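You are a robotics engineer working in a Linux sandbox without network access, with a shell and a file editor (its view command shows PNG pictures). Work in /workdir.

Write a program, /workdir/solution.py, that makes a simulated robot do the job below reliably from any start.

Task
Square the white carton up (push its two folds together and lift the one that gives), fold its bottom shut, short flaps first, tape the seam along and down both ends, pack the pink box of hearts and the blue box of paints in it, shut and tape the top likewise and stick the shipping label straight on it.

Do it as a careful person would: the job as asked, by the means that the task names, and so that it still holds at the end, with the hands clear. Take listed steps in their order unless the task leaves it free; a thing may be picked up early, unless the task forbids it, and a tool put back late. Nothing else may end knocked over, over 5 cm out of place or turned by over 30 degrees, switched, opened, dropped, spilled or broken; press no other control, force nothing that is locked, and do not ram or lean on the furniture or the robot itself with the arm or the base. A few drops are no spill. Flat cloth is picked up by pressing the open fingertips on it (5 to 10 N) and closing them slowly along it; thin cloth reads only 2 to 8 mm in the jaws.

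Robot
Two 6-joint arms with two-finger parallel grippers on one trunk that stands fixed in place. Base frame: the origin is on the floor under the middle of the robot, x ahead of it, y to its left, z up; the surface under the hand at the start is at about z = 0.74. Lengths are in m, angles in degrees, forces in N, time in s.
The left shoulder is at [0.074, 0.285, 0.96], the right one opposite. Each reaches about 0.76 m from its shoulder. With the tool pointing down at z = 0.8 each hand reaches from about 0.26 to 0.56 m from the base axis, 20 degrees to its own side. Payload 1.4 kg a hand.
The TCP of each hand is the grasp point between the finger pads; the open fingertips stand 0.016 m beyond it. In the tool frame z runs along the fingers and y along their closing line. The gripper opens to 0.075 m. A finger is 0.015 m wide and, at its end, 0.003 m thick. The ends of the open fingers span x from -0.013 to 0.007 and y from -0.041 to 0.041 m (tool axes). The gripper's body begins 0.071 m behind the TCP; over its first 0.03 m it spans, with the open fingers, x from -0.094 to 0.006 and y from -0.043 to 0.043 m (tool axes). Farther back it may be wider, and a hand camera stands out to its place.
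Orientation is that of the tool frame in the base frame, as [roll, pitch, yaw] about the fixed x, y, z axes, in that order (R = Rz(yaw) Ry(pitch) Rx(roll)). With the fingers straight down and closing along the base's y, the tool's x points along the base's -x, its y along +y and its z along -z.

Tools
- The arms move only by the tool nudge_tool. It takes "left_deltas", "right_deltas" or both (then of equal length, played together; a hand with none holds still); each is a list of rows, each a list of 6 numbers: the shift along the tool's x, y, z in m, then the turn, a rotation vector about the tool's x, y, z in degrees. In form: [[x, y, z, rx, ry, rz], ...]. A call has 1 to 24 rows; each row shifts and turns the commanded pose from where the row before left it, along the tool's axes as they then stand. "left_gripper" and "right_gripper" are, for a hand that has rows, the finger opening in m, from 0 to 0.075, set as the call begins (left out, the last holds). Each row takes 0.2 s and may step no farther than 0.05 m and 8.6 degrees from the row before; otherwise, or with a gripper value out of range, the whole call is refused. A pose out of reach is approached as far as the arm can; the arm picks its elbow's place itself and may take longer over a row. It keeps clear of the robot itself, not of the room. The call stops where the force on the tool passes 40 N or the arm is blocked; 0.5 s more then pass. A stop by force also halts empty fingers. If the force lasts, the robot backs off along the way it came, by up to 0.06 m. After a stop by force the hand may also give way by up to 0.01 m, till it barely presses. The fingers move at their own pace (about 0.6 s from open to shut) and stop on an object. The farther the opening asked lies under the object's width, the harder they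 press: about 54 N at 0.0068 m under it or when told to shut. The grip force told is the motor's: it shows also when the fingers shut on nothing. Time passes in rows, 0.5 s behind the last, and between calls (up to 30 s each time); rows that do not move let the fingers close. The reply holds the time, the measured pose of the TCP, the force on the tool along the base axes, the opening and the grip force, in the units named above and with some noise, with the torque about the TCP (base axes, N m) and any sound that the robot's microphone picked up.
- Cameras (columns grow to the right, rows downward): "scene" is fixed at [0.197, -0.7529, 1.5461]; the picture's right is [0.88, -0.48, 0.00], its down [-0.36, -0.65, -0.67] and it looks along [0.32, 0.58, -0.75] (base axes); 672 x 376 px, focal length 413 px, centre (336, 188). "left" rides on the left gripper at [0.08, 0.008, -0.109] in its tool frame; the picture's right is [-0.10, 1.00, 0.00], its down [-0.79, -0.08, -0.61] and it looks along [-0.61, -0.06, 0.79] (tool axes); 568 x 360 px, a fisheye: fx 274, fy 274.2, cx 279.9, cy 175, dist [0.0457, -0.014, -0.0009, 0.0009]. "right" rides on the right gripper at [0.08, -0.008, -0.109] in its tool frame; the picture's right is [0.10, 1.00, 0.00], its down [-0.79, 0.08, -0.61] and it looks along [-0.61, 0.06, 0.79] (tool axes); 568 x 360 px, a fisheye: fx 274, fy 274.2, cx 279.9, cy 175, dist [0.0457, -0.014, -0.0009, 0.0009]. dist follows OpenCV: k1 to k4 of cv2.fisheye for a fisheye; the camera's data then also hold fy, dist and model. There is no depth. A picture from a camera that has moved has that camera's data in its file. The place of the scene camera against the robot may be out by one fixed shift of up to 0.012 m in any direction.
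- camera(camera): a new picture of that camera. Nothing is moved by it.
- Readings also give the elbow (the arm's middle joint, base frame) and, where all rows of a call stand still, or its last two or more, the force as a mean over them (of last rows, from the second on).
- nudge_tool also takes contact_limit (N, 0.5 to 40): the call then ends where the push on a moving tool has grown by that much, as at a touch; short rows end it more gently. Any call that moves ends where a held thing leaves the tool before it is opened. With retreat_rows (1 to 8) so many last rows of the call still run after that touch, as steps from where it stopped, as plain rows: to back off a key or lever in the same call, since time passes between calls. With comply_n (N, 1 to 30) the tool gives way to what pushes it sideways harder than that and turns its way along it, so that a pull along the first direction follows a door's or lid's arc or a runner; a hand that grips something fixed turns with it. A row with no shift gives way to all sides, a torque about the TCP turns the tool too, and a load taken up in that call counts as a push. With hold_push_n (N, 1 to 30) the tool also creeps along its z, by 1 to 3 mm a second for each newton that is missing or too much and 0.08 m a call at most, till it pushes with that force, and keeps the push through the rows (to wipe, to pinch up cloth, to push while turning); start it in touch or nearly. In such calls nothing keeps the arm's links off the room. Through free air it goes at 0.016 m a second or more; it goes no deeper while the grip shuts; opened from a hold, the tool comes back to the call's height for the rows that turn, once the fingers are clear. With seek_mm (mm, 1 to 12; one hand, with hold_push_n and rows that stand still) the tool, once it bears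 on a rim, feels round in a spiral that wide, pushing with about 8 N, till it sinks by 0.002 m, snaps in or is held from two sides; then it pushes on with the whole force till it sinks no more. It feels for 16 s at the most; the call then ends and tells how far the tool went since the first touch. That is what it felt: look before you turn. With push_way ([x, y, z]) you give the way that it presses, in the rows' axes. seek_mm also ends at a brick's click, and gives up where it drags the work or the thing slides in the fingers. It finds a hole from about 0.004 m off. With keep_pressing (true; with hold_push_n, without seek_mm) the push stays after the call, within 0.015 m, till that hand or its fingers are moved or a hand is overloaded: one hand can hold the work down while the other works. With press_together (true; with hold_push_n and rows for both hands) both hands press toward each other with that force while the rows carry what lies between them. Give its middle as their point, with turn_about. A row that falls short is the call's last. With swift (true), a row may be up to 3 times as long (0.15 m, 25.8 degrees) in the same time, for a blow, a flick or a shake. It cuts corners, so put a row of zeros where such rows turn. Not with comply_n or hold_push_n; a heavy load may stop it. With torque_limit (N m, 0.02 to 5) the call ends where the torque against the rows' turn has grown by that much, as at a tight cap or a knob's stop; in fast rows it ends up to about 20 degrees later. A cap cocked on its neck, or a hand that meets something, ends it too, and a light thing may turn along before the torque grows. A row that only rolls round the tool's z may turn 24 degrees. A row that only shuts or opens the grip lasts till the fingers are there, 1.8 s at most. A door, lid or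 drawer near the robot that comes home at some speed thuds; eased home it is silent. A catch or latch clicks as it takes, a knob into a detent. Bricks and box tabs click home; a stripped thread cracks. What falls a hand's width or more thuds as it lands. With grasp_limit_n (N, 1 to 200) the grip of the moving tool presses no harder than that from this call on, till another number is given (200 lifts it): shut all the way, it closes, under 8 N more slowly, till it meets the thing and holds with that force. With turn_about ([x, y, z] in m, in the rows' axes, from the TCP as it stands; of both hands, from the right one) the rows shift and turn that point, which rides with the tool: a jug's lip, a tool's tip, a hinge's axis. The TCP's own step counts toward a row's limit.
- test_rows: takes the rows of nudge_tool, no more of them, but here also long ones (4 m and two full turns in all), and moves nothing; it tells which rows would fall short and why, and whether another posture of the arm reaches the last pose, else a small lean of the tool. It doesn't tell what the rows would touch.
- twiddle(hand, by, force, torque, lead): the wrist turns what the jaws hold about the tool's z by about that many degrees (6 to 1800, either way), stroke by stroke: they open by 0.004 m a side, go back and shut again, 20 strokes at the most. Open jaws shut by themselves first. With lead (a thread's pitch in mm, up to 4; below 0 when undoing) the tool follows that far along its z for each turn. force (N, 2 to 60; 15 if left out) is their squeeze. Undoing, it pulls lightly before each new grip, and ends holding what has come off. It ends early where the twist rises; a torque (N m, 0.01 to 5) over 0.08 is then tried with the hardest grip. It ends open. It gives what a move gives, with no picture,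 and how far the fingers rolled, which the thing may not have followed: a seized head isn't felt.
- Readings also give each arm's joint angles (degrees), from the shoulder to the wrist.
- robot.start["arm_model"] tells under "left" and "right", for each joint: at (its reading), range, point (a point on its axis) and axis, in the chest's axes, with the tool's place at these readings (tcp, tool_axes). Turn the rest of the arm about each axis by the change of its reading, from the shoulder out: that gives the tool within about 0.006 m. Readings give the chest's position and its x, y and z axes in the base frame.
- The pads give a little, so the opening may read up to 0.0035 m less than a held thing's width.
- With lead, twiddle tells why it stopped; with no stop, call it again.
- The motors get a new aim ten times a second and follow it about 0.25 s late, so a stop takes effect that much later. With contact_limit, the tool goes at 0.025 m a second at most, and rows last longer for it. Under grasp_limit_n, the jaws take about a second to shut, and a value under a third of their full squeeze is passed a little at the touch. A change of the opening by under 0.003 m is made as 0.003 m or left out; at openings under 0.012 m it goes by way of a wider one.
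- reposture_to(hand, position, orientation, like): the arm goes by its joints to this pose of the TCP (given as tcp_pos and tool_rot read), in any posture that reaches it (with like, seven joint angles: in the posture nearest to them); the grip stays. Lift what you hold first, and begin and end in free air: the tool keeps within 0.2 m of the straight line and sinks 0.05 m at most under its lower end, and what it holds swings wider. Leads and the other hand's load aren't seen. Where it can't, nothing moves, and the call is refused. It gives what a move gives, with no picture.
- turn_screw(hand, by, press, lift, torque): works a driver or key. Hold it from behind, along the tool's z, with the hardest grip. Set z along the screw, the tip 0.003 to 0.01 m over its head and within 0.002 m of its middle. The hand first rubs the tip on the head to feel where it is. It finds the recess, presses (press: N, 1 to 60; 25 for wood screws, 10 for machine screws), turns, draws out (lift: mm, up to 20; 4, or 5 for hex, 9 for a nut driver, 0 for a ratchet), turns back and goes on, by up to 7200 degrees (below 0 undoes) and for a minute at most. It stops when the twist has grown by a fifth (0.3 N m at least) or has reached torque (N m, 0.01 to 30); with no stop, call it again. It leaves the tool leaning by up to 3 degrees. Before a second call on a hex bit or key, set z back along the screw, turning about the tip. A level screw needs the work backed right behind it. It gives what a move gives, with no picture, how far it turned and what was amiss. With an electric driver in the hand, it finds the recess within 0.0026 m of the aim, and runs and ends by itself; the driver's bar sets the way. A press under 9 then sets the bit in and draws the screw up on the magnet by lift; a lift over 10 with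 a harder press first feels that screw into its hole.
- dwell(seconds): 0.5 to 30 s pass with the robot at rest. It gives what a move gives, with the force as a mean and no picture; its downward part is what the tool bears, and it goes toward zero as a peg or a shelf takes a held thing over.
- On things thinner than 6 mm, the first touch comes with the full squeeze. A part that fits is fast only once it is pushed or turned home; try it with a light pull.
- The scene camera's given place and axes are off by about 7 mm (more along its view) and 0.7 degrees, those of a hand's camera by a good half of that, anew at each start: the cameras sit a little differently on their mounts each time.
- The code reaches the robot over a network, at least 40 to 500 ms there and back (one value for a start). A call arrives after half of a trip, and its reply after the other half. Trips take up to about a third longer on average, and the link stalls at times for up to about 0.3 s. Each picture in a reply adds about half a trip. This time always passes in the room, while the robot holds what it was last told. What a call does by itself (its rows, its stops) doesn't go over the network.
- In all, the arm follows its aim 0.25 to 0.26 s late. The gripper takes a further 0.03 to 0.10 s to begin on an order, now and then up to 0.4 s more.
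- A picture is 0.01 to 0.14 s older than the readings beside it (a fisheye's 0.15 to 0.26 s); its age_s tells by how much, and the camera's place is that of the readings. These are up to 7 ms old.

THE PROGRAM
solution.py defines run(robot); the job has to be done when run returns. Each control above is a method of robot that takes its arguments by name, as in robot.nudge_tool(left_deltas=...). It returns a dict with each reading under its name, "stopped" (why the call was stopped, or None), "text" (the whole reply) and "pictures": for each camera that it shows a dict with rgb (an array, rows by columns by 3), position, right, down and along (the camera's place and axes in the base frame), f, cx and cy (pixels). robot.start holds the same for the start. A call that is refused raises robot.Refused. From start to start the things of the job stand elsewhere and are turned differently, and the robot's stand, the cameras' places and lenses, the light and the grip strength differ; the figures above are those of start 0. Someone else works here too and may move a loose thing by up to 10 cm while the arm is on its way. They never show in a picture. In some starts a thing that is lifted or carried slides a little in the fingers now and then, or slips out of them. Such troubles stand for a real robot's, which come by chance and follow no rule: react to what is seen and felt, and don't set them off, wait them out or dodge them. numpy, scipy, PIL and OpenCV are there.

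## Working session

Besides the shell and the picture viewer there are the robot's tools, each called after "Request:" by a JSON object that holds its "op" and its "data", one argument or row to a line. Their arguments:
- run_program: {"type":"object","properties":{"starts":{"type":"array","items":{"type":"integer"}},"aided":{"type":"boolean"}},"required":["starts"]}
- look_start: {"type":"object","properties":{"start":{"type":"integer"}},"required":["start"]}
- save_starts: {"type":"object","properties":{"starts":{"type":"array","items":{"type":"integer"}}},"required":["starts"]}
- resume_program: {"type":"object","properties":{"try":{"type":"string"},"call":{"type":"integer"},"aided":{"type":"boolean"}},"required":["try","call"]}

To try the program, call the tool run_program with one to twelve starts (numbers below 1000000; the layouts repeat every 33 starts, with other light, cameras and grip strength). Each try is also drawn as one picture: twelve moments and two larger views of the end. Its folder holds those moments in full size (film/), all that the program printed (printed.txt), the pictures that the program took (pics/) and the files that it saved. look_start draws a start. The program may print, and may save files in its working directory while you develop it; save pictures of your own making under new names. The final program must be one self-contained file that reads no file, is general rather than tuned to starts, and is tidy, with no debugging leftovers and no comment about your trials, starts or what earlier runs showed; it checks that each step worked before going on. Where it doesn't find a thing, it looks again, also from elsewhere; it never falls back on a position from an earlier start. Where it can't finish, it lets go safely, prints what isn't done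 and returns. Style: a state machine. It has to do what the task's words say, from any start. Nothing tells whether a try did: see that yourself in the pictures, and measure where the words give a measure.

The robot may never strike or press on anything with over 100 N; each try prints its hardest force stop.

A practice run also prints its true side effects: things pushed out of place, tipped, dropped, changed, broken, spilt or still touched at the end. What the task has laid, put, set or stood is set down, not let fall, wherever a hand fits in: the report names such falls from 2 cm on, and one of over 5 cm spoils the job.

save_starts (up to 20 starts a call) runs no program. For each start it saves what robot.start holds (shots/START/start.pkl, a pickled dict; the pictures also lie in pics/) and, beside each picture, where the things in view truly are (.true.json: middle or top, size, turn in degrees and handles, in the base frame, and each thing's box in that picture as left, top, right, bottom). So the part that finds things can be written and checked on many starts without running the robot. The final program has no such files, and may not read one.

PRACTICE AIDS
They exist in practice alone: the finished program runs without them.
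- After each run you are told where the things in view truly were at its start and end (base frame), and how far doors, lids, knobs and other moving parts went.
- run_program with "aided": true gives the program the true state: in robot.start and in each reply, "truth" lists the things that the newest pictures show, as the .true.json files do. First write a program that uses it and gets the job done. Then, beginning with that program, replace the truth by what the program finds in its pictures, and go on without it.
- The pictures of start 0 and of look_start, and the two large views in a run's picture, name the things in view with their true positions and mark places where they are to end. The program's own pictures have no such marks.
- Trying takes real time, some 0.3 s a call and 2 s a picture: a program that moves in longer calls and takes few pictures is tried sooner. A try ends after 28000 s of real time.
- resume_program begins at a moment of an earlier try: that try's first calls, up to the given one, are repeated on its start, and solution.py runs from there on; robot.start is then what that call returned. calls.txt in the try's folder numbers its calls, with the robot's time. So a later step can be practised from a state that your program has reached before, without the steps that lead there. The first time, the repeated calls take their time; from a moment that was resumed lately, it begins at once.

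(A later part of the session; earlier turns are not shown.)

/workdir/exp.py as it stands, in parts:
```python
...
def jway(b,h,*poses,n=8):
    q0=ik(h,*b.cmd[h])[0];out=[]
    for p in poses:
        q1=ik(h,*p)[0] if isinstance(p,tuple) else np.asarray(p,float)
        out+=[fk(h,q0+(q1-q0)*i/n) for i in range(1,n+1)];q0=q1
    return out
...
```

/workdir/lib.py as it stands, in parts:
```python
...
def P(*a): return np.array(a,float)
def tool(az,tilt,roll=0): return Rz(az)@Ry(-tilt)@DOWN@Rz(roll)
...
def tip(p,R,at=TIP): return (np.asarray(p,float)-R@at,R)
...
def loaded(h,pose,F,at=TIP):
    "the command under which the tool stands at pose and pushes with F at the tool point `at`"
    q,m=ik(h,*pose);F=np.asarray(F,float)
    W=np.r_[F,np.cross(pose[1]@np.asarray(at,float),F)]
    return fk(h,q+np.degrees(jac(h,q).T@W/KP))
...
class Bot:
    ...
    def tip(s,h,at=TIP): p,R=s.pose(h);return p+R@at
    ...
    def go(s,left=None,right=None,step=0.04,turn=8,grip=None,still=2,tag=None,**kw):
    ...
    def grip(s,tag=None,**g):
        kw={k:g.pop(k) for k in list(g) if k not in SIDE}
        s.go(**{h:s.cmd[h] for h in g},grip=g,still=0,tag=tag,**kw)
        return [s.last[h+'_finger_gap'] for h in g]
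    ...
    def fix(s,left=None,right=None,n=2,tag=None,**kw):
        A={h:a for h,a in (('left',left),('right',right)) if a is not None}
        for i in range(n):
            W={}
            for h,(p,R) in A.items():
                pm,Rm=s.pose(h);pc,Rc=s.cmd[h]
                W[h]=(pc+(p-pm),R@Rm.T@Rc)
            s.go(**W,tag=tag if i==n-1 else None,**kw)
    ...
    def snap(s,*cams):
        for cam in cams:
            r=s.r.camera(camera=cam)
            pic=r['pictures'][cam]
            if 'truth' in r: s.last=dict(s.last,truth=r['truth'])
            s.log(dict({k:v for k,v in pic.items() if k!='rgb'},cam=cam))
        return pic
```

Request:
{"op": "resume_program", "data": {
  "try": "019_start18",
  "call": 37,
  "aided": true
}}

```text
start 18: the program ran to its end; ended at 110 s after 20 calls; force stops 0; side effects: ro carton back is still touched; ro carton back bottom is still touched; picture: runs/025_start18/film.png
truly, at the start (base frame, m): white carton middle [0.378, -0.111, 0.742], turned -94.0 degrees; pink box of hearts middle [0.339, 0.121, 0.76], turned 117.0 degrees; white carton inside top [0.334, -0.108, 0.813], turned -94.0 degrees; blue box of paints middle [0.488, 0.243, 0.757], turned -82.0 degrees; shipping label middle [0.629, 0.124, 0.815], turned -79.0 degrees; white carton front bottom flap middle [0.292, -0.105, 0.742], turned to 0.0 degrees (shut 90.0, open 0.0); white carton left bottom flap middle [0.298, -0.076, 0.748], turned to 0.0 degrees (shut 90.0, open 0.0); white carton back bottom flap middle [0.283, -0.245, 0.751], turned to 0.0 degrees (shut 90.0, open 0.0); white carton left wall middle [0.38, -0.081, 0.748], turned to 2.0 degrees (shut 90.0, open 0.0); white carton back wall middle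 [0.37, -0.25, 0.751], turned to 178.0 degrees (shut 90.0, open 0.0); white carton right bottom flap middle [0.285, -0.275, 0.744], turned to -0.0 degrees (shut 90.0, open 0.0); white carton right wall middle [0.368, -0.281, 0.744], turned to 2.0 degrees (shut 90.0, open 0.0); white carton left top flap middle [0.463, -0.086, 0.748], turned to 0.0 degrees (shut 90.0, open 0.0); white carton front top flap middle [0.465, -0.116, 0.742], turned to 0.0 degrees (shut 90.0, open 0.0); white carton back top flap middle [0.456, -0.256, 0.751], turned to 0.0 degrees (shut 90.0, open 0.0); red tape gun middle [0.455, -0.464, 0.769], turned 21.0 degrees
truly, at the end (base frame, m): white carton middle [0.367, -0.073, 0.868], turned 2.0 degrees; pink box of hearts middle [0.339, 0.121, 0.76], turned 117.0 degrees; white carton inside top [0.363, 0.001, 0.91], turned 2.0 degrees; blue box of paints middle [0.488, 0.243, 0.757], turned -82.0 degrees; shipping label middle [0.63, 0.124, 0.815], turned -79.0 degrees; white carton back bottom flap middle [0.413, 0.067, 0.95], turned to -2.5 degrees (shut 90.0, open 0.0); white carton front bottom flap middle [0.364, -0.068, 0.954], turned to 1.5 degrees (shut 90.0, open 0.0); white carton back wall middle [0.416, 0.062, 0.864], turned to 112.8 degrees (shut 90.0, open 0.0); white carton right bottom flap middle [0.49, 0.002, 0.951], turned to 1.1 degrees (shut 90.0, open 0.0); white carton right wall middle [0.493, -0.002, 0.869], turned to 67.2 degrees (shut 90.0, open 0.0); white carton left bottom flap middle [0.286, -0.005, 0.945], turned to -1.4 degrees (shut 90.0, open 0.0); white carton back top flap middle [0.418, 0.06, 0.778], turned to -2.4 degrees (shut 90.0, open 0.0); white carton left wall middle [0.29, -0.008, 0.863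], turned to 67.2 degrees (shut 90.0, open 0.0); white carton right top flap middle [0.495, -0.005, 0.787], turned to -0.0 degrees (shut 90.0, open 0.0); white carton front top flap middle [0.369, -0.075, 0.782], turned to 0.8 degrees (shut 90.0, open 0.0); white carton left top flap middle [0.293, -0.012, 0.781], turned to 1.1 degrees (shut 90.0, open 0.0)
truly, parts that move: white carton front bottom flap turns from 90 (shut) to 0 (open) degrees: 0 at the start, 0 to 4.1 on the way, 1.5 at the end; white carton left bottom flap turns from 90 (shut) to 0 (open) degrees: 0 at the start, -1.4 to 0 on the way, -1.4 at the end; white carton back bottom flap turns from 90 (shut) to 0 (open) degrees: 0 at the start, -4.4 to 0 on the way, -2.5 at the end; white carton left wall turns from 90 (shut) to 0 (open) degrees: 2 at the start, 2 to 82 on the way, 67.2 at the end; white carton back wall turns from 90 (shut) to 0 (open) degrees: 178 at the start, 98 to 178 on the way, 112.8 at the end; white carton right bottom flap turns from 90 (shut) to 0 (open) degrees: -0 at the start, -0 to 1.1 on the way, 1.1 at the end; white carton right wall turns from 90 (shut) to 0 (open) degrees: 2 at the start, 2 to 82 on the way, 67.2 at the end; white carton left top flap turns from 90 (shut) to 0 (open) degrees: 0 at the start, 0 to 1.3 on the way, 1.1 at the end
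#39 pre r[ 0.401 -0.118  0.962] F[0.1 1.  0.4] BW=98 Bb=-4 |[0.4, -0.083, 0.865] y2 t90
#40 0 r[ 0.393 -0.088  0.965] F[ 0.6  0.6 -1.6] BW=98 Bb=-4 |[0.4, -0.083, 0.865] y2 t90
#41 15 r[ 0.394 -0.079  0.965] F[ 0.8  2.1 -2.6] BW=109 Bb=-4 |[0.374, -0.077, 0.865] y2 t91
#42 30 r[ 0.396 -0.067  0.961] F[ 0.7  2.7 -3.2] BW=120 Bb=-4 |[0.351, -0.067, 0.865] y2 t91
#43 45 r[ 0.399 -0.055  0.958] F[ 1.   3.5 -4.6] BW=127 Bb=-4 |[0.335, -0.056, 0.864] y2 t91
#44 60 r[ 0.403 -0.045  0.951] F[ 1.1  3.6 -4.9] BW=134 Bb=-4 |[0.323, -0.047, 0.864] y2 t91
#45 75 r[ 0.403 -0.042  0.937] F[ 1.   3.8 -5.1] BW=136 Bb=-4 |[0.318, -0.042, 0.864] y2 t91
#46 90 r[ 0.403 -0.039  0.924] F[ 1.   3.8 -4.9] BW=138 Bb=-4 |[0.316, -0.04, 0.864] y2 t91
#47 rel r[ 0.403 -0.102  0.955] F[-1.  -1.6  3.7] BW=113 Bb=-4 |[0.367, -0.073, 0.866] y2 t91
#48 90 r[ 0.403 -0.037  0.924] F[ 1.   3.  -3.6] BW=139 Bb=-4 Fb=2 |[0.314, -0.038, 0.864] y2 t91
#49 105 r[ 0.4   -0.039  0.909] F[ 0.9  2.2 -5.6] BW=141 Bb=-3 Fb=4 |[0.311, -0.034, 0.864] y2 t92
#50 120 r[ 0.401 -0.041  0.905] F[ 1.7  2.6 -5.6] BW=141 Bb=-3 Fb=4 |[0.31, -0.033, 0.863] y2 t92
#51 135 r[ 0.402 -0.045  0.897] F[ 1.5  1.7 -4.2] BW=142 Bb=-3 Fb=4 |[0.309, -0.031, 0.863] y2 t91
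#52 150 r[ 0.403 -0.056  0.886] F[ 1.2  1.4 -3.5] BW=141 Bb=-3 Fb=3 |[0.311, -0.033, 0.863] y2 t91
#55 rel r[ 0.398 -0.085  0.953] F[-1.2 -2.5  5.7] BW=113 Bb=-2 Fb=2 Bt=-2 |[0.367, -0.072, 0.868] y2 t92
```

```bash
cd /workdir
cat >> exp.py <<'E'
def arc(h,d,a,r,R,F=0,hand=None):
    a=np.radians(a);pose=tip(h+r*(np.sin(a)*d+np.cos(a)*Z),R)
    return loaded(hand,pose,F*(np.cos(a)*d-np.sin(a)*Z)) if F else pose
E
cat > solution.py <<'E'
import sys; sys.path.insert(0,'/workdir')
from exp import *
def run(robot):
    b=Bot(robot,('019_start18',37))
    b.grip(left=0.04)
    p,R=b.cmd['left']
    hr=P(0.40,-0.087,0.915);hl=P(0.40,0.062,0.915);d=P(0,1,0);RR=tool(80,45);RL=tool(-80,45)
    b.go(left=[(p+R@P(0,0,-0.05)+[0.01,0,0],R),(P(0.43,0.07,1.02),tool(90,0,90)@Ry(-30)),])
    b.go(left=jway(b,'left',arc(hl,-d,-38,0.07,RL)),right=jway(b,'right',arc(hr,d,-38,0.07,RR)),grip={'left':0.04,'right':0.04},tag='pre')
    b.fix(left=arc(hl,-d,-25,0.058,RL),right=arc(hr,d,-25,0.058,RR),n=1,tag='pre')
    for a,F in ((0,0),(0,4),(10,6),(25,6),(45,6),(65,6),(90,6)):
        b.go(left=arc(hl,-d,a,0.048,RL,F,'left'),right=arc(hr,d,a,0.048,RR,F,'right'),step=0.01,tag=(a,F))
    b.snap('right','scene')
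    b.go(left=[arc(hl,-d,a,0.052,RL) for a in (60,30,0,-25)],right=[arc(hr,d,a,0.052,RR) for a in (60,30,0,-25)],step=0.015,tag='rel')
    b.snap('right','scene')
E
python3 - <<'E'
from exp import *
print(ik('left',P(0.43,0.07,1.02),tool(90,0,90)@Ry(-30)),ik('left',P(0.43,0.07,1.02),tool(90,0,90)@Ry(30)))
hr=P(0.40,-0.087,0.915);hl=P(0.40,0.062,0.915);d=P(0,1,0);RR=tool(80,45);RL=tool(-80,45)
for a in (-38,0,45,90): print(ik('left',*arc(hl,-d,a,0.06,RL)),ik('right',*arc(hr,d,a,0.06,RR)))
E
```

```text
(array([ 35.2905,  22.02  ,  70.7205,  62.0272, 106.7898,  31.5068]), np.float64(25.972764042370642)) (array([ 25.0885,  66.0233,  13.7608, 127.8201,  77.7599,  22.0707]), np.float64(-46.527792596384785))
(array([ 17.6506,   8.1671, 103.3451,  43.5928,  51.2186, -53.4644]), np.float64(44.407161342359466)) (array([ 13.534 ,   7.4726, 103.7727,  46.9882,  49.5871, -58.3704]), np.float64(41.01179522399322))
(array([ 23.3971,   9.7342,  99.1384,  42.2974,  53.8184, -47.0036]), np.float64(45.7026123745192)) (array([ 19.5548,   8.359 , 100.39  ,  44.9959,  52.0407, -51.2735]), np.float64(43.00414745745822))
(array([ 29.4305,  13.4855,  99.1541,  34.939 ,  56.8956, -40.6927]), np.float64(53.06100150776836)) (array([ 25.9517,  11.4177, 101.3841,  36.7809,  55.0814, -44.2741]), np.float64(51.219105738092715))
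(array([ 31.7425,  17.272 , 104.4063,  24.6666,  58.1563, -38.3952]), np.float64(56.156314972306774)) (array([ 28.4203,  15.0026, 107.0702,  26.0693,  56.3582, -41.717 ]), np.float64(54.35816243526532))
```

```bash
cd /workdir; ls; echo ------; cat solution.py
```

```text
__pycache__
cam.py
exp.py
kin.py
lay.py
lib.py
mont.py
pics
runs
shots
solution.py
start0
t1.py
v
------
import sys; sys.path.insert(0,'/workdir')
from exp import *
def run(robot):
    b=Bot(robot,('019_start18',37))
    b.grip(left=0.04)
    p,R=b.cmd['left']
    hr=P(0.40,-0.087,0.915);hl=P(0.40,0.062,0.915);d=P(0,1,0);RR=tool(80,45);RL=tool(-80,45)
    b.go(left=[(p+R@P(0,0,-0.05)+[0.01,0,0],R),(P(0.43,0.07,1.02),tool(90,0,90)@Ry(-30)),])
    b.go(left=jway(b,'left',arc(hl,-d,-38,0.07,RL)),right=jway(b,'right',arc(hr,d,-38,0.07,RR)),grip={'left':0.04,'right':0.04},tag='pre')
    b.fix(left=arc(hl,-d,-25,0.058,RL),right=arc(hr,d,-25,0.058,RR),n=1,tag='pre')
    for a,F in ((0,0),(0,4),(10,6),(25,6),(45,6),(65,6),(90,6)):
        b.go(left=arc(hl,-d,a,0.048,RL,F,'left'),right=arc(hr,d,a,0.048,RR,F,'right'),step=0.01,tag=(a,F))
    b.snap('right','scene')
    b.go(left=[arc(hl,-d,a,0.052,RL) for a in (60,30,0,-25)],right=[arc(hr,d,a,0.052,RR) for a in (60,30,0,-25)],step=0.015,tag='rel')
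    b.snap('right','scene')
```

```bash
cd /workdir; cat kin.py; echo -----; cat lib.py; echo -----; cat exp.py; echo ----; cat cam.py; echo ---; cat lay.py; echo ---; cat mont.py
```

```text
import numpy as np
from scipy.spatial.transform import Rotation as Rot
def rv(v): return Rot.from_rotvec(v).as_matrix()
def logR(R): return Rot.from_matrix(R).as_rotvec()
def rpy(a): return Rot.from_euler('xyz',a,degrees=True).as_matrix()
def unit(v):
    v=np.asarray(v,float); return v/np.linalg.norm(v)
def Rx(d): return rv([np.radians(d),0,0])
def Ry(d): return rv([0,np.radians(d),0])
def Rz(d): return rv([0,0,np.radians(d)])
def frame(z,x=None,y=None):
    z=unit(z)
    if x is None: x=np.cross(y,z)
    x=unit(np.asarray(x,float)-z*np.dot(x,z))
    return np.column_stack([x,np.cross(z,x),z])
DOWN=np.diag([-1.,1,-1])
SIDE={'left':1,'right':-1}
LO=np.array([-148,-88,2,-88,2,-118.]);HI=np.array([173,118,175,88,178,118.])
R0=np.array([[0,0,1],[0,1,0],[-1,0,0.]])
def fk(h,q,full=False):
    s=SIDE[h]
    R=Rz(-s*q[0]); o=np.array([0.06,0.3*s,0.96]); P=[o];A=[np.array([0,0,-s*1.])]
    p=o+R@[0.02,0,0]; P.append(p);A.append(R[:,1])
    R=R@Ry(q[1]); p=p+R@[0,0,0.264]; P.append(p);A.append(R[:,1])
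    R=R@Ry(q[2]-90); p=p+R@[0.245,0,0.06]; P.append(p);A.append(R[:,1])
    R=R@Ry(q[3]); p=p+R@[0.074,0,0]; P.append(p);A.append(s*R[:,2])
    R=R@Rz(s*(q[4]-90)); P.append(p);A.append(-s*R[:,0])
    R=R@Rx(-s*q[5]); p=p+R@[0.1663,0,-0.044]
    if full: return p,R@R0,np.array(P),np.array(A)
    return p,R@R0
def ik(h,p,R):
    """joint angles and the margin (deg) to the nearest limit; margin<0: out of reach"""
    s=SIDE[h]
    w=np.asarray(p)-R@[0.044,0,0.1663]-[0.06,0.3*s,0.96]
    a=np.arctan2(w[1],w[0]); r=np.hypot(w[0],w[1])-0.02
    c,sn=np.cos(a),np.sin(a)
    M=np.array([[c,sn,0],[-sn,c,0],[0,0,1]])@R@R0.T
    yaw=np.arcsin(np.clip(M[1,0],-1,1)); pitch=np.arctan2(-M[2,0],M[0,0]); roll=np.arctan2(-M[1,2],M[1,1])
    if pitch<-np.pi/2: pitch+=2*np.pi
    x=r-0.074*np.cos(pitch); z=w[2]+0.074*np.sin(pitch)
    L1,L2=0.264,np.hypot(0.245,0.06); d=np.hypot(x,z)
    ce=(d*d-L1*L1-L2*L2)/(2*L1*L2)
    e=np.arccos(np.clip(ce,-1,1))
    q2=np.arctan2(x,z)-np.arctan2(L2*np.sin(e),L1+L2*np.cos(e))
    q3=e+np.arctan2(0.06,0.245)
    q=np.degrees([-s*a,q2,q3,pitch-q2-q3+np.pi/2,np.pi/2+s*yaw,-s*roll])
    m=min((q-LO).min(),(HI-q).min(),(L1+L2-d)*500)
    return q,m
def jac(h,q):
    p,R,Pn,A=fk(h,q,True)
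    return np.vstack([np.cross(A,p-Pn).T,A.T])
-----
import numpy as np, cv2, pickle, json, os
from kin import *
np.set_printoptions(precision=4,suppress=True,linewidth=200)
KP=np.array([80,80,80,10,10,10.]);Z=np.array([0,0,1.])
def P(*a): return np.array(a,float)
def tool(az,tilt,roll=0): return Rz(az)@Ry(-tilt)@DOWN@Rz(roll)
TIP=P(-0.003,0,0.016)
def tip(p,R,at=TIP): return (np.asarray(p,float)-R@at,R)
def truth(r): return {t['name']:t for t in r.get('truth',[])}
def brief(r):
    T=truth(r);o=[]
    for n,t in T.items():
        if 'now' in t:
            w=n.split()
            if len(w)>4 and abs(t['now'])<1.5: continue
            if len(w)==4 and w[2]!='back': continue
            o.append(w[2][0].upper()+(w[3][0] if len(w)>4 else 'W')+'=%.0f'%t['now'])
    s=' '.join(sorted(o,key=lambda a:(a[1],a[0])))
    for n in ('white carton',):
        if n in T: t=T[n];s+=f" |{t['centre']} y{t['yaw']:.0f} t{t['tilt']}"
    return s
def loaded(h,pose,F,at=TIP):
    "the command under which the tool stands at pose and pushes with F at the tool point `at`"
    q,m=ik(h,*pose);F=np.asarray(F,float)
    W=np.r_[F,np.cross(pose[1]@np.asarray(at,float),F)]
    return fk(h,q+np.degrees(jac(h,q).T@W/KP))
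def wrench(b,h,at=TIP):
    "force that the tool exerts at a point, from the joints' deflection"
    q=b.q(h);tau=KP*np.radians(ik(h,*b.cmd[h])[0]-q);J=jac(h,q);r=b.pose(h)[1]@np.asarray(at,float)
    Jp=J[:3]+np.cross(J[3:].T,r).T;w=1/np.array([0.4,1.5,1.2,0.15,0.1,0.1])
    return np.linalg.lstsq(Jp.T*w[:,None],tau*w,rcond=None)[0]
class Bot:
    def __init__(s,robot,resume=None):
        s.r=robot; s.last=robot.start; s.n=0; s.mem={}
        if resume:
            f=open(f'/workdir/runs/{resume[0]}/log.pkl','rb');s.n=resume[1]
            while True:
                e=pickle.load(f)
                if e['n']==s.n: break
            s.cmd=e['cmd'];s.last=e['last'];s.mem=e['mem']
        else: s.cmd={h:s.pose(h) for h in SIDE}
    def log(s,pic=None):
        s.n+=1
        with open('log.pkl','ab') as f: pickle.dump(dict(n=s.n,cmd=s.cmd,last={k:v for k,v in s.last.items() if k!='pictures'},mem=s.mem,pic=pic),f)
    def pose(s,h): return np.array(s.last[h+'_tcp_pos']),rpy(s.last[h+'_tool_rot'])
    def tip(s,h,at=TIP): p,R=s.pose(h);return p+R@at
    def force(s,h): return np.array(s.last[h+'_contact_force'])
    def q(s,h): return np.array(s.last[h+'_joint angles'])[[0,1,3,4,5,6]]
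    def rows(s,h,way,n):
        p,R=s.cmd[h];out=[]
        for (p1,R1),k in zip(way,n):
            p0,Ra=p,R;w=logR(Ra.T@R1)
            for i in range(1,k+1):
                pn=p0+(np.asarray(p1)-p0)*i/k;Rn=Ra@rv(w*i/k)
                out.append((list(R.T@(pn-p))+list(np.degrees(logR(R.T@Rn))),pn,Rn));p,R=pn,Rn
        return out
    def go(s,left=None,right=None,step=0.04,turn=8,grip=None,still=2,tag=None,**kw):
        W={h:(w if isinstance(w,list) else [w]) for h,w in (('left',left),('right',right)) if w is not None}
        m=len(next(iter(W.values())));n=[1]*m
        for h,way in W.items():
            p,R=s.cmd[h]
            for i,(p1,R1) in enumerate(way):
                n[i]=max(n[i],int(np.ceil(np.linalg.norm(p1-p)/step)),int(np.ceil(np.degrees(np.linalg.norm(logR(R.T@R1)))/turn)));p,R=np.asarray(p1),R1
        RW={h:s.rows(h,way,n) for h,way in W.items()}
        for h in RW:
            RW[h]+= [([0]*6,)+RW[h][-1][1:]]*still
            q,mm=min((ik(h,r[1],r[2]) for r in RW[h]),key=lambda a:a[1])
            if mm<0: raise RuntimeError(f'!! reach {h} {mm:.1f} {q.round()} {tag}')
        N=sum(n)+still
        for a in range(0,N,24):
            args={h+'_deltas':[[float(x) for x in r[0]] for r in RW[h][a:a+24]] for h in RW}
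            if grip:
                for h,g in grip.items(): args[h+'_gripper']=g
            s.last=s.r.nudge_tool(**args,**kw)
            for h in RW: s.cmd[h]=RW[h][a:a+24][-1][1:]
            odd=[l for l in s.last['text'].split('\n') if not l.startswith(('left_','right_','time_s','chest','left joints','right joints','stops so'))]
            if odd: print('   >>',odd)
            if s.last['stopped']:
                for h in RW: s.cmd[h]=s.pose(h)
            s.log()
            if s.last['stopped']: break
        if tag is not None: s.rep(tag,W)
        return s.last['stopped']
    def grip(s,tag=None,**g):
        kw={k:g.pop(k) for k in list(g) if k not in SIDE}
        s.go(**{h:s.cmd[h] for h in g},grip=g,still=0,tag=tag,**kw)
        return [s.last[h+'_finger_gap'] for h in g]
    def rep(s,tag,hands=SIDE):
        print(f"#{s.n} {tag}",' '.join(f"{h[0]}{s.tip(h).round(3)} F{wrench(s,h).round(1)}" for h in hands),brief(s.last))
    def fix(s,left=None,right=None,n=2,tag=None,**kw):
        A={h:a for h,a in (('left',left),('right',right)) if a is not None}
        for i in range(n):
            W={}
            for h,(p,R) in A.items():
                pm,Rm=s.pose(h);pc,Rc=s.cmd[h]
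                W[h]=(pc+(p-pm),R@Rm.T@Rc)
            s.go(**W,tag=tag if i==n-1 else None,**kw)
    def dwell(s,t,tag=None):
        s.last=s.r.dwell(seconds=t);s.log()
        if tag: s.rep(tag)
    def snap(s,*cams):
        for cam in cams:
            r=s.r.camera(camera=cam)
            pic=r['pictures'][cam]
            if 'truth' in r: s.last=dict(s.last,truth=r['truth'])
            s.log(dict({k:v for k,v in pic.items() if k!='rgb'},cam=cam))
        return pic
-----
from lib import *
def mkvb(c,yaw,g=0.045):
    u=Rz(yaw)[:,0]
    def vb(th,Ft=4,Fr=5,back=0):
        t=np.radians(th);tau=np.radians(min(45,90-th/2))
        bb=g*np.sin(tau)/np.sin(t);a=g*np.cos(tau)+bb*np.cos(t)
        C=P(0.102+0.14*np.cos(t),0.004+0.14*np.sin(t))
        m=C+(P(-a,0)-bb*P(np.cos(t),np.sin(t)))/2
        R=tool(yaw+180,np.degrees(tau),90)
        F=Ft*(-np.sin(t)*u+np.cos(t)*Z)-Fr*(np.cos(t)*u+np.sin(t)*Z)
        return loaded('right',tip(c+u*m[0]+Z*m[1]-back*R[:,2],R),F)
    return vb
def cpose(b):
    t=truth(b.last)['white carton'];return P(t['centre'][0],t['centre'][1],0.74),t['yaw']
def theta(b):
    T=truth(b.last)
    return 180-T['white carton back wall']['now'] if 'white carton back wall' in T else T['white carton left wall']['now']
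def square(b,c,yaw):
    u=Rz(yaw)[:,0]
    RL=tool(yaw,38,-90);RR=tool(yaw+180,20)
    L=lambda du,z: tip(c+u*du+Z*z,RL)
    Rr=lambda du,z: tip(c+u*du+Z*z,RR)
    b.go(left=L(-0.125,0.06),right=Rr(0.26,0.08),grip={'left':0.0,'right':0.06})
    b.go(left=L(-0.115,0.0),right=Rr(0.258,0.003),still=3,step=0.02,tag='down')
    for F in (3,10,22):
        b.go(left=loaded('left',L(-0.115,0.0),u*max(0,F-2)-Z*8),right=loaded('right',Rr(0.235,0.0),-u*F-Z*1),step=0.01,tag=F)
    for z in (0.01,0.02,0.03,0.04,0.05,0.06):
        b.go(right=loaded('right',Rr(0.235,z),-u*F),step=0.01,tag=z)
        if theta(b)>8: break
    for a,F in ((25,16),(40,10),(55,5),(70,3),(85,2)):
        r=0.125;s,cs=np.sin(np.radians(a)),np.cos(np.radians(a))
        b.go(left=loaded('left',L(-0.12,0.0),-Z*8),right=loaded('right',Rr(0.085+r*cs+0.015,r*s),-(u*cs+Z*s)*F),step=0.01,tag=a)
    return L,Rr
def grasp_rev(G,al):
    a=np.radians(al);gx,gz=G[:,0],G[:,2]
    return frame(-gz*np.cos(a)+gx*np.sin(a),x=gx*np.cos(a)+gz*np.sin(a))
def gunframe(d,gam):
    g=np.radians(gam);gx=-Z*np.cos(g)-d*np.sin(g);gy=-d*np.cos(g)+Z*np.sin(g)
    return np.column_stack([gx,gy,np.cross(gx,gy)])
def jway(b,h,*poses,n=8):
    q0=ik(h,*b.cmd[h])[0];out=[]
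    for p in poses:
        q1=ik(h,*p)[0] if isinstance(p,tuple) else np.asarray(p,float)
        out+=[fk(h,q0+(q1-q0)*i/n) for i in range(1,n+1)];q0=q1
    return out
def gun(b):
    t=truth(b.last).get('red tape gun');return t and (t['centre'],t['yaw'],t['tilt'],t.get('handles'))
RLR=grasp_rev(np.eye(3),20).T@P(0.219,-0.029,0)
CG=RLR*0.45
def gunat(p,d,gam,F=P(0,0,0),W=5.5):
    G=gunframe(d,gam);R=grasp_rev(G,20);pose=(p-R@RLR,R)
    q,m=ik('right',*pose)
    Wr=np.r_[F+W*Z,np.cross(R@RLR,F)+np.cross(R@CG,W*Z)]
    return fk('right',q+np.degrees(jac('right',q).T@Wr/KP))
def roller(b):
    p,R=b.pose('right');return p+R@RLR
def arc(h,d,a,r,R,F=0,hand=None):
    a=np.radians(a);pose=tip(h+r*(np.sin(a)*d+np.cos(a)*Z),R)
    return loaded(hand,pose,F*(np.cos(a)*d-np.sin(a)*Z)) if F else pose
----
import numpy as np,cv2
def axes(pic): return np.array([pic['right'],pic['down'],pic['along']],float)
def project(pic,P):
    c=(np.asarray(P,float)-pic['position'])@axes(pic).T
    if pic.get('model')=='fisheye':
        r=np.hypot(c[...,0],c[...,1])+1e-12; t=np.arctan2(r,c[...,2]); k=pic['dist'];t2=t*t
        s=t*(1+t2*(k[0]+t2*(k[1]+t2*(k[2]+t2*k[3]))))/r
        s=np.where(t<1.5,s,1e3)
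        return np.stack([pic['cx']+pic['f']*s*c[...,0],pic['cy']+pic['fy']*s*c[...,1]],-1)
    z=np.maximum(c[...,2],1e-3)
    return np.stack([pic['cx']+pic['f']*c[...,0]/z,pic['cy']+pic['f']*c[...,1]/z],-1)
def rays(pic,uv):
    uv=np.asarray(uv,float)
    x=(uv[...,0]-pic['cx'])/pic['f'];y=(uv[...,1]-pic['cy'])/pic.get('fy',pic['f'])
    if pic.get('model')=='fisheye':
        d=np.hypot(x,y)+1e-12;t=d.copy();k=pic['dist']
        for _ in range(8):
            t2=t*t;t=d/(1+t2*(k[0]+t2*(k[1]+t2*(k[2]+t2*k[3]))))
        c=np.stack([np.sin(t)*x/d,np.sin(t)*y/d,np.cos(t)],-1)
    else:
        c=np.stack([x,y,np.ones_like(x)],-1);c/=np.linalg.norm(c,axis=-1,keepdims=True)
    return c@axes(pic)
def onz(pic,uv,z):
    d=rays(pic,uv);return pic['position']+d*((z-pic['position'][2])/d[...,2:3])
def topview(pic,z=0.74,x=(0.1,1.0),y=(-0.8,0.6),res=0.004):
    X,Y=np.meshgrid(np.arange(x[1],x[0],-res),np.arange(y[1],y[0],-res),indexing='ij')
    uv=project(pic,np.stack([X,Y,np.full_like(X,z)],-1)).astype(np.float32)
    return cv2.remap(pic['rgb'],uv[...,0],uv[...,1],cv2.INTER_LINEAR)
---
import json,glob,numpy as np
def load(s):
    T={}
    for f in sorted(glob.glob(f'/workdir/shots/{s}/pics/*.true.json')):
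        d=json.load(open(f))
        for t in (d if isinstance(d,list) else d.get('things',d)): T[t['name']]=t
    return T
if __name__=='__main__':
  for s in range(33):
    T=load(s);o=f'{s:2d}'
    for n in ('white carton','pink box of hearts','blue box of paints','shipping label','red tape gun','carton leaflet'):
        t=T.get(n);o+=f" {n.split()[0][0]}({t['centre'][0]:.2f},{t['centre'][1]:5.2f},{t.get('yaw',0):4.0f})" if t else ' '*19
    print(o)
---
import sys,cv2,numpy as np,glob,os
def mont(files,out,cols=2,scale=1.0,rot=False,crop=None):
    ims=[]
    for f in files:
        im=cv2.imread(f)
        if crop: im=im[crop[1]:crop[3],crop[0]:crop[2]]
        if rot and 'scene' not in f: im=im[::-1,::-1].copy()
        im=cv2.resize(im,None,fx=scale,fy=scale,interpolation=cv2.INTER_CUBIC if scale>1 else cv2.INTER_AREA)
        cv2.putText(im,os.path.basename(f)[:-4],(4,14),0,0.5,(0,255,255),1)
        ims.append(im)
    H=max(i.shape[0] for i in ims);W=max(i.shape[1] for i in ims)
    ims=[cv2.copyMakeBorder(i,0,H-i.shape[0],0,W-i.shape[1],0) for i in ims]
    while len(ims)%cols: ims.append(np.zeros_like(ims[0]))
    cv2.imwrite(out,np.vstack([np.hstack(ims[i:i+cols]) for i in range(0,len(ims),cols)]))
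if __name__=='__main__':
    import argparse
    a=argparse.ArgumentParser();a.add_argument('f',nargs='+');a.add_argument('-c',type=int,default=2);a.add_argument('-s',type=float,default=1);a.add_argument('-r',action='store_true');a.add_argument('-o',default='/workdir/v/m.png');a.add_argument('-k',default=None)
    a=a.parse_args();mont(a.f,a.o,a.c,a.s,a.r,[int(x) for x in a.k.split(',')] if a.k else None)
```

Request:
{"op": "resume_program", "data": {
  "try": "019_start18",
  "call": 37,
  "aided": true
}}

```text
start 18: the program ran to its end; ended at 102 s after 16 calls; force stops 0; side effects: ro carton front bottom is still touched; picture: runs/026_start18/film.png
truly, at the start (base frame, m): white carton middle [0.378, -0.111, 0.742], turned -94.0 degrees; pink box of hearts middle [0.339, 0.121, 0.76], turned 117.0 degrees; white carton inside top [0.334, -0.108, 0.813], turned -94.0 degrees; blue box of paints middle [0.488, 0.243, 0.757], turned -82.0 degrees; shipping label middle [0.629, 0.124, 0.815], turned -79.0 degrees; white carton front bottom flap middle [0.292, -0.105, 0.742], turned to 0.0 degrees (shut 90.0, open 0.0); white carton left bottom flap middle [0.298, -0.076, 0.748], turned to 0.0 degrees (shut 90.0, open 0.0); white carton back bottom flap middle [0.283, -0.245, 0.751], turned to 0.0 degrees (shut 90.0, open 0.0); white carton left wall middle [0.38, -0.081, 0.748], turned to 2.0 degrees (shut 90.0, open 0.0); white carton back wall middle [0.37, -0.25, 0.751], turned to 178.0 degrees (shut 90.0, open 0.0); white carton right bottom flap middle [0.285, -0.275, 0.744], turned to -0.0 degrees (shut 90.0, open 0.0); white carton right wall middle [0.368, -0.281, 0.744], turned to 2.0 degrees (shut 90.0, open 0.0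); white carton left top flap middle [0.463, -0.086, 0.748], turned to 0.0 degrees (shut 90.0, open 0.0); white carton front top flap middle [0.465, -0.116, 0.742], turned to 0.0 degrees (shut 90.0, open 0.0); white carton back top flap middle [0.456, -0.256, 0.751], turned to 0.0 degrees (shut 90.0, open 0.0); red tape gun middle [0.455, -0.464, 0.769], turned 21.0 degrees
truly, at the end (base frame, m): white carton middle [0.401, -0.099, 0.863], turned 11.0 degrees; pink box of hearts middle [0.339, 0.121, 0.76], turned 117.0 degrees; white carton inside top [0.387, -0.028, 0.907], turned 11.0 degrees; blue box of paints middle [0.488, 0.243, 0.757], turned -82.0 degrees; shipping label middle [0.63, 0.124, 0.815], turned -79.0 degrees; white carton front bottom flap middle [0.401, -0.096, 0.95], turned to 1.7 degrees (shut 90.0, open 0.0); white carton back bottom flap middle [0.459, 0.033, 0.948], turned to 1.5 degrees (shut 90.0, open 0.0); white carton left bottom flap middle [0.329, -0.051, 0.945], turned to -1.4 degrees (shut 90.0, open 0.0); white carton back wall middle [0.459, 0.032, 0.861], turned to 126.4 degrees (shut 90.0, open 0.0); white carton left wall middle [0.33, -0.052, 0.862], turned to 53.6 degrees (shut 90.0, open 0.0); white carton right bottom flap middle [0.53, -0.013, 0.945], turned to -1.3 degrees (shut 90.0, open 0.0); white carton front top flap middle [0.401, -0.1, 0.777], turned to 0.4 degrees (shut 90.0, open 0.0); white carton right wall middle [0.53, -0.014, 0.862], turned to 53.6 degrees (shut 90.0, open 0.0); white carton left top flap middle [0.331, -0.054, 0.78], turned to 1.0 degrees (shut 90.0, open 0.0); white carton back top flap middle [0.459, 0.031, 0.775], turned to -0.4 degrees (shut 90.0, open 0.0); white carton right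 top flap middle [0.53, -0.016, 0.78], turned to -0.0 degrees (shut 90.0, open 0.0)
truly, parts that move: white carton front bottom flap turns from 90 (shut) to 0 (open) degrees: 0 at the start, 0 to 3.8 on the way, 1.7 at the end; white carton left bottom flap turns from 90 (shut) to 0 (open) degrees: 0 at the start, -1.5 to 0 on the way, -1.4 at the end; white carton back bottom flap turns from 90 (shut) to 0 (open) degrees: 0 at the start, -4.1 to 4.1 on the way, 1.5 at the end; white carton left wall turns from 90 (shut) to 0 (open) degrees: 2 at the start, 2 to 82 on the way, 53.6 at the end; white carton back wall turns from 90 (shut) to 0 (open) degrees: 178 at the start, 98 to 178 on the way, 126.4 at the end; white carton right bottom flap turns from 90 (shut) to 0 (open) degrees: -0 at the start, -1.6 to 1.1 on the way, -1.3 at the end; white carton right wall turns from 90 (shut) to 0 (open) degrees: 2 at the start, 2 to 82 on the way, 53.6 at the end; white carton left top flap turns from 90 (shut) to 0 (open) degrees: 0 at the start, 0 to 1.3 on the way, 1 at the end
#40 pre l[0.4   0.107 0.965] F[-0.1  0.6  3.3] r[ 0.395 -0.136  0.967] F[ 0.5  1.7 -0.5] BW=98 Ft=2 |[0.403, -0.084, 0.861] y2 t90
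#41 pre l[0.402 0.089 0.968] F[ 0.  -0.7  1.1] r[ 0.4   -0.112  0.969] F[ 0.5  1.8 -1. ] BW=98 Ft=2 |[0.403, -0.084, 0.861] y2 t90
#42 (0, 0) l[0.395 0.065 0.966] F[ 1.3 -2.2 -3.1] r[ 0.4  -0.09  0.97] F[ 1.   2.6 -3.8] BW=99 |[0.4, -0.084, 0.861] y2 t90
#43 (0, 4) l[0.394 0.058 0.968] F[ 0.4 -2.8  0.6] r[ 0.4   -0.082  0.972] F[ 0.2  3.7 -1.5] BW=110 Bb=4 Fb=4 |[0.387, -0.08, 0.861] y5 t90
#44 (10, 6) l[0.39  0.044 0.966] F[ 0.5 -2.8  0.3] r[ 0.399 -0.069  0.972] F[ 0.2  4.2 -2.4] BW=131 Bb=4 Fb=4 |[0.363, -0.07, 0.861] y10 t90
#45 (25, 6) l[0.386 0.032 0.96 ] F[ 1.3 -2.6 -2. ] r[ 0.394 -0.056  0.964] F[ 0.8  3.4 -3.2] BW=146 Bb=4 Fb=4 |[0.348, -0.059, 0.861] y9 t90
#46 (45, 6) l[0.387 0.027 0.945] F[ 1.5 -3.6 -3.6] r[ 0.394 -0.051  0.947] F[ 0.5  3.4 -4. ] BW=153 Bb=4 Fb=4 Lb=-2 Rb=-2 |[0.343, -0.052, 0.861] y10 t90
#47 (65, 6) l[0.385 0.028 0.922] F[ 1.4 -3.6 -4.4] r[ 0.391 -0.051  0.924] F[ 1.   4.  -5.1] BW=154 Bb=2 Fb=2 Lb=-2 Rb=-2 |[0.342, -0.051, 0.861] y10 t90
#48 (90, 6) l[0.385 0.03  0.904] F[ 2.2 -4.  -7.5] r[ 0.388 -0.054  0.9  ] F[ 1.3  3.3 -6.6] BW=155 Bb=2 Fb=3 |[0.34, -0.048, 0.861] y10 t90
#51 rel l[0.406 0.084 0.959] F[-0.9  0.4  1.3] r[ 0.405 -0.108  0.957] F[-1.4 -1.6  3.2] BW=126 Bb=2 Fb=2 |[0.401, -0.099, 0.863] y11 t91
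```

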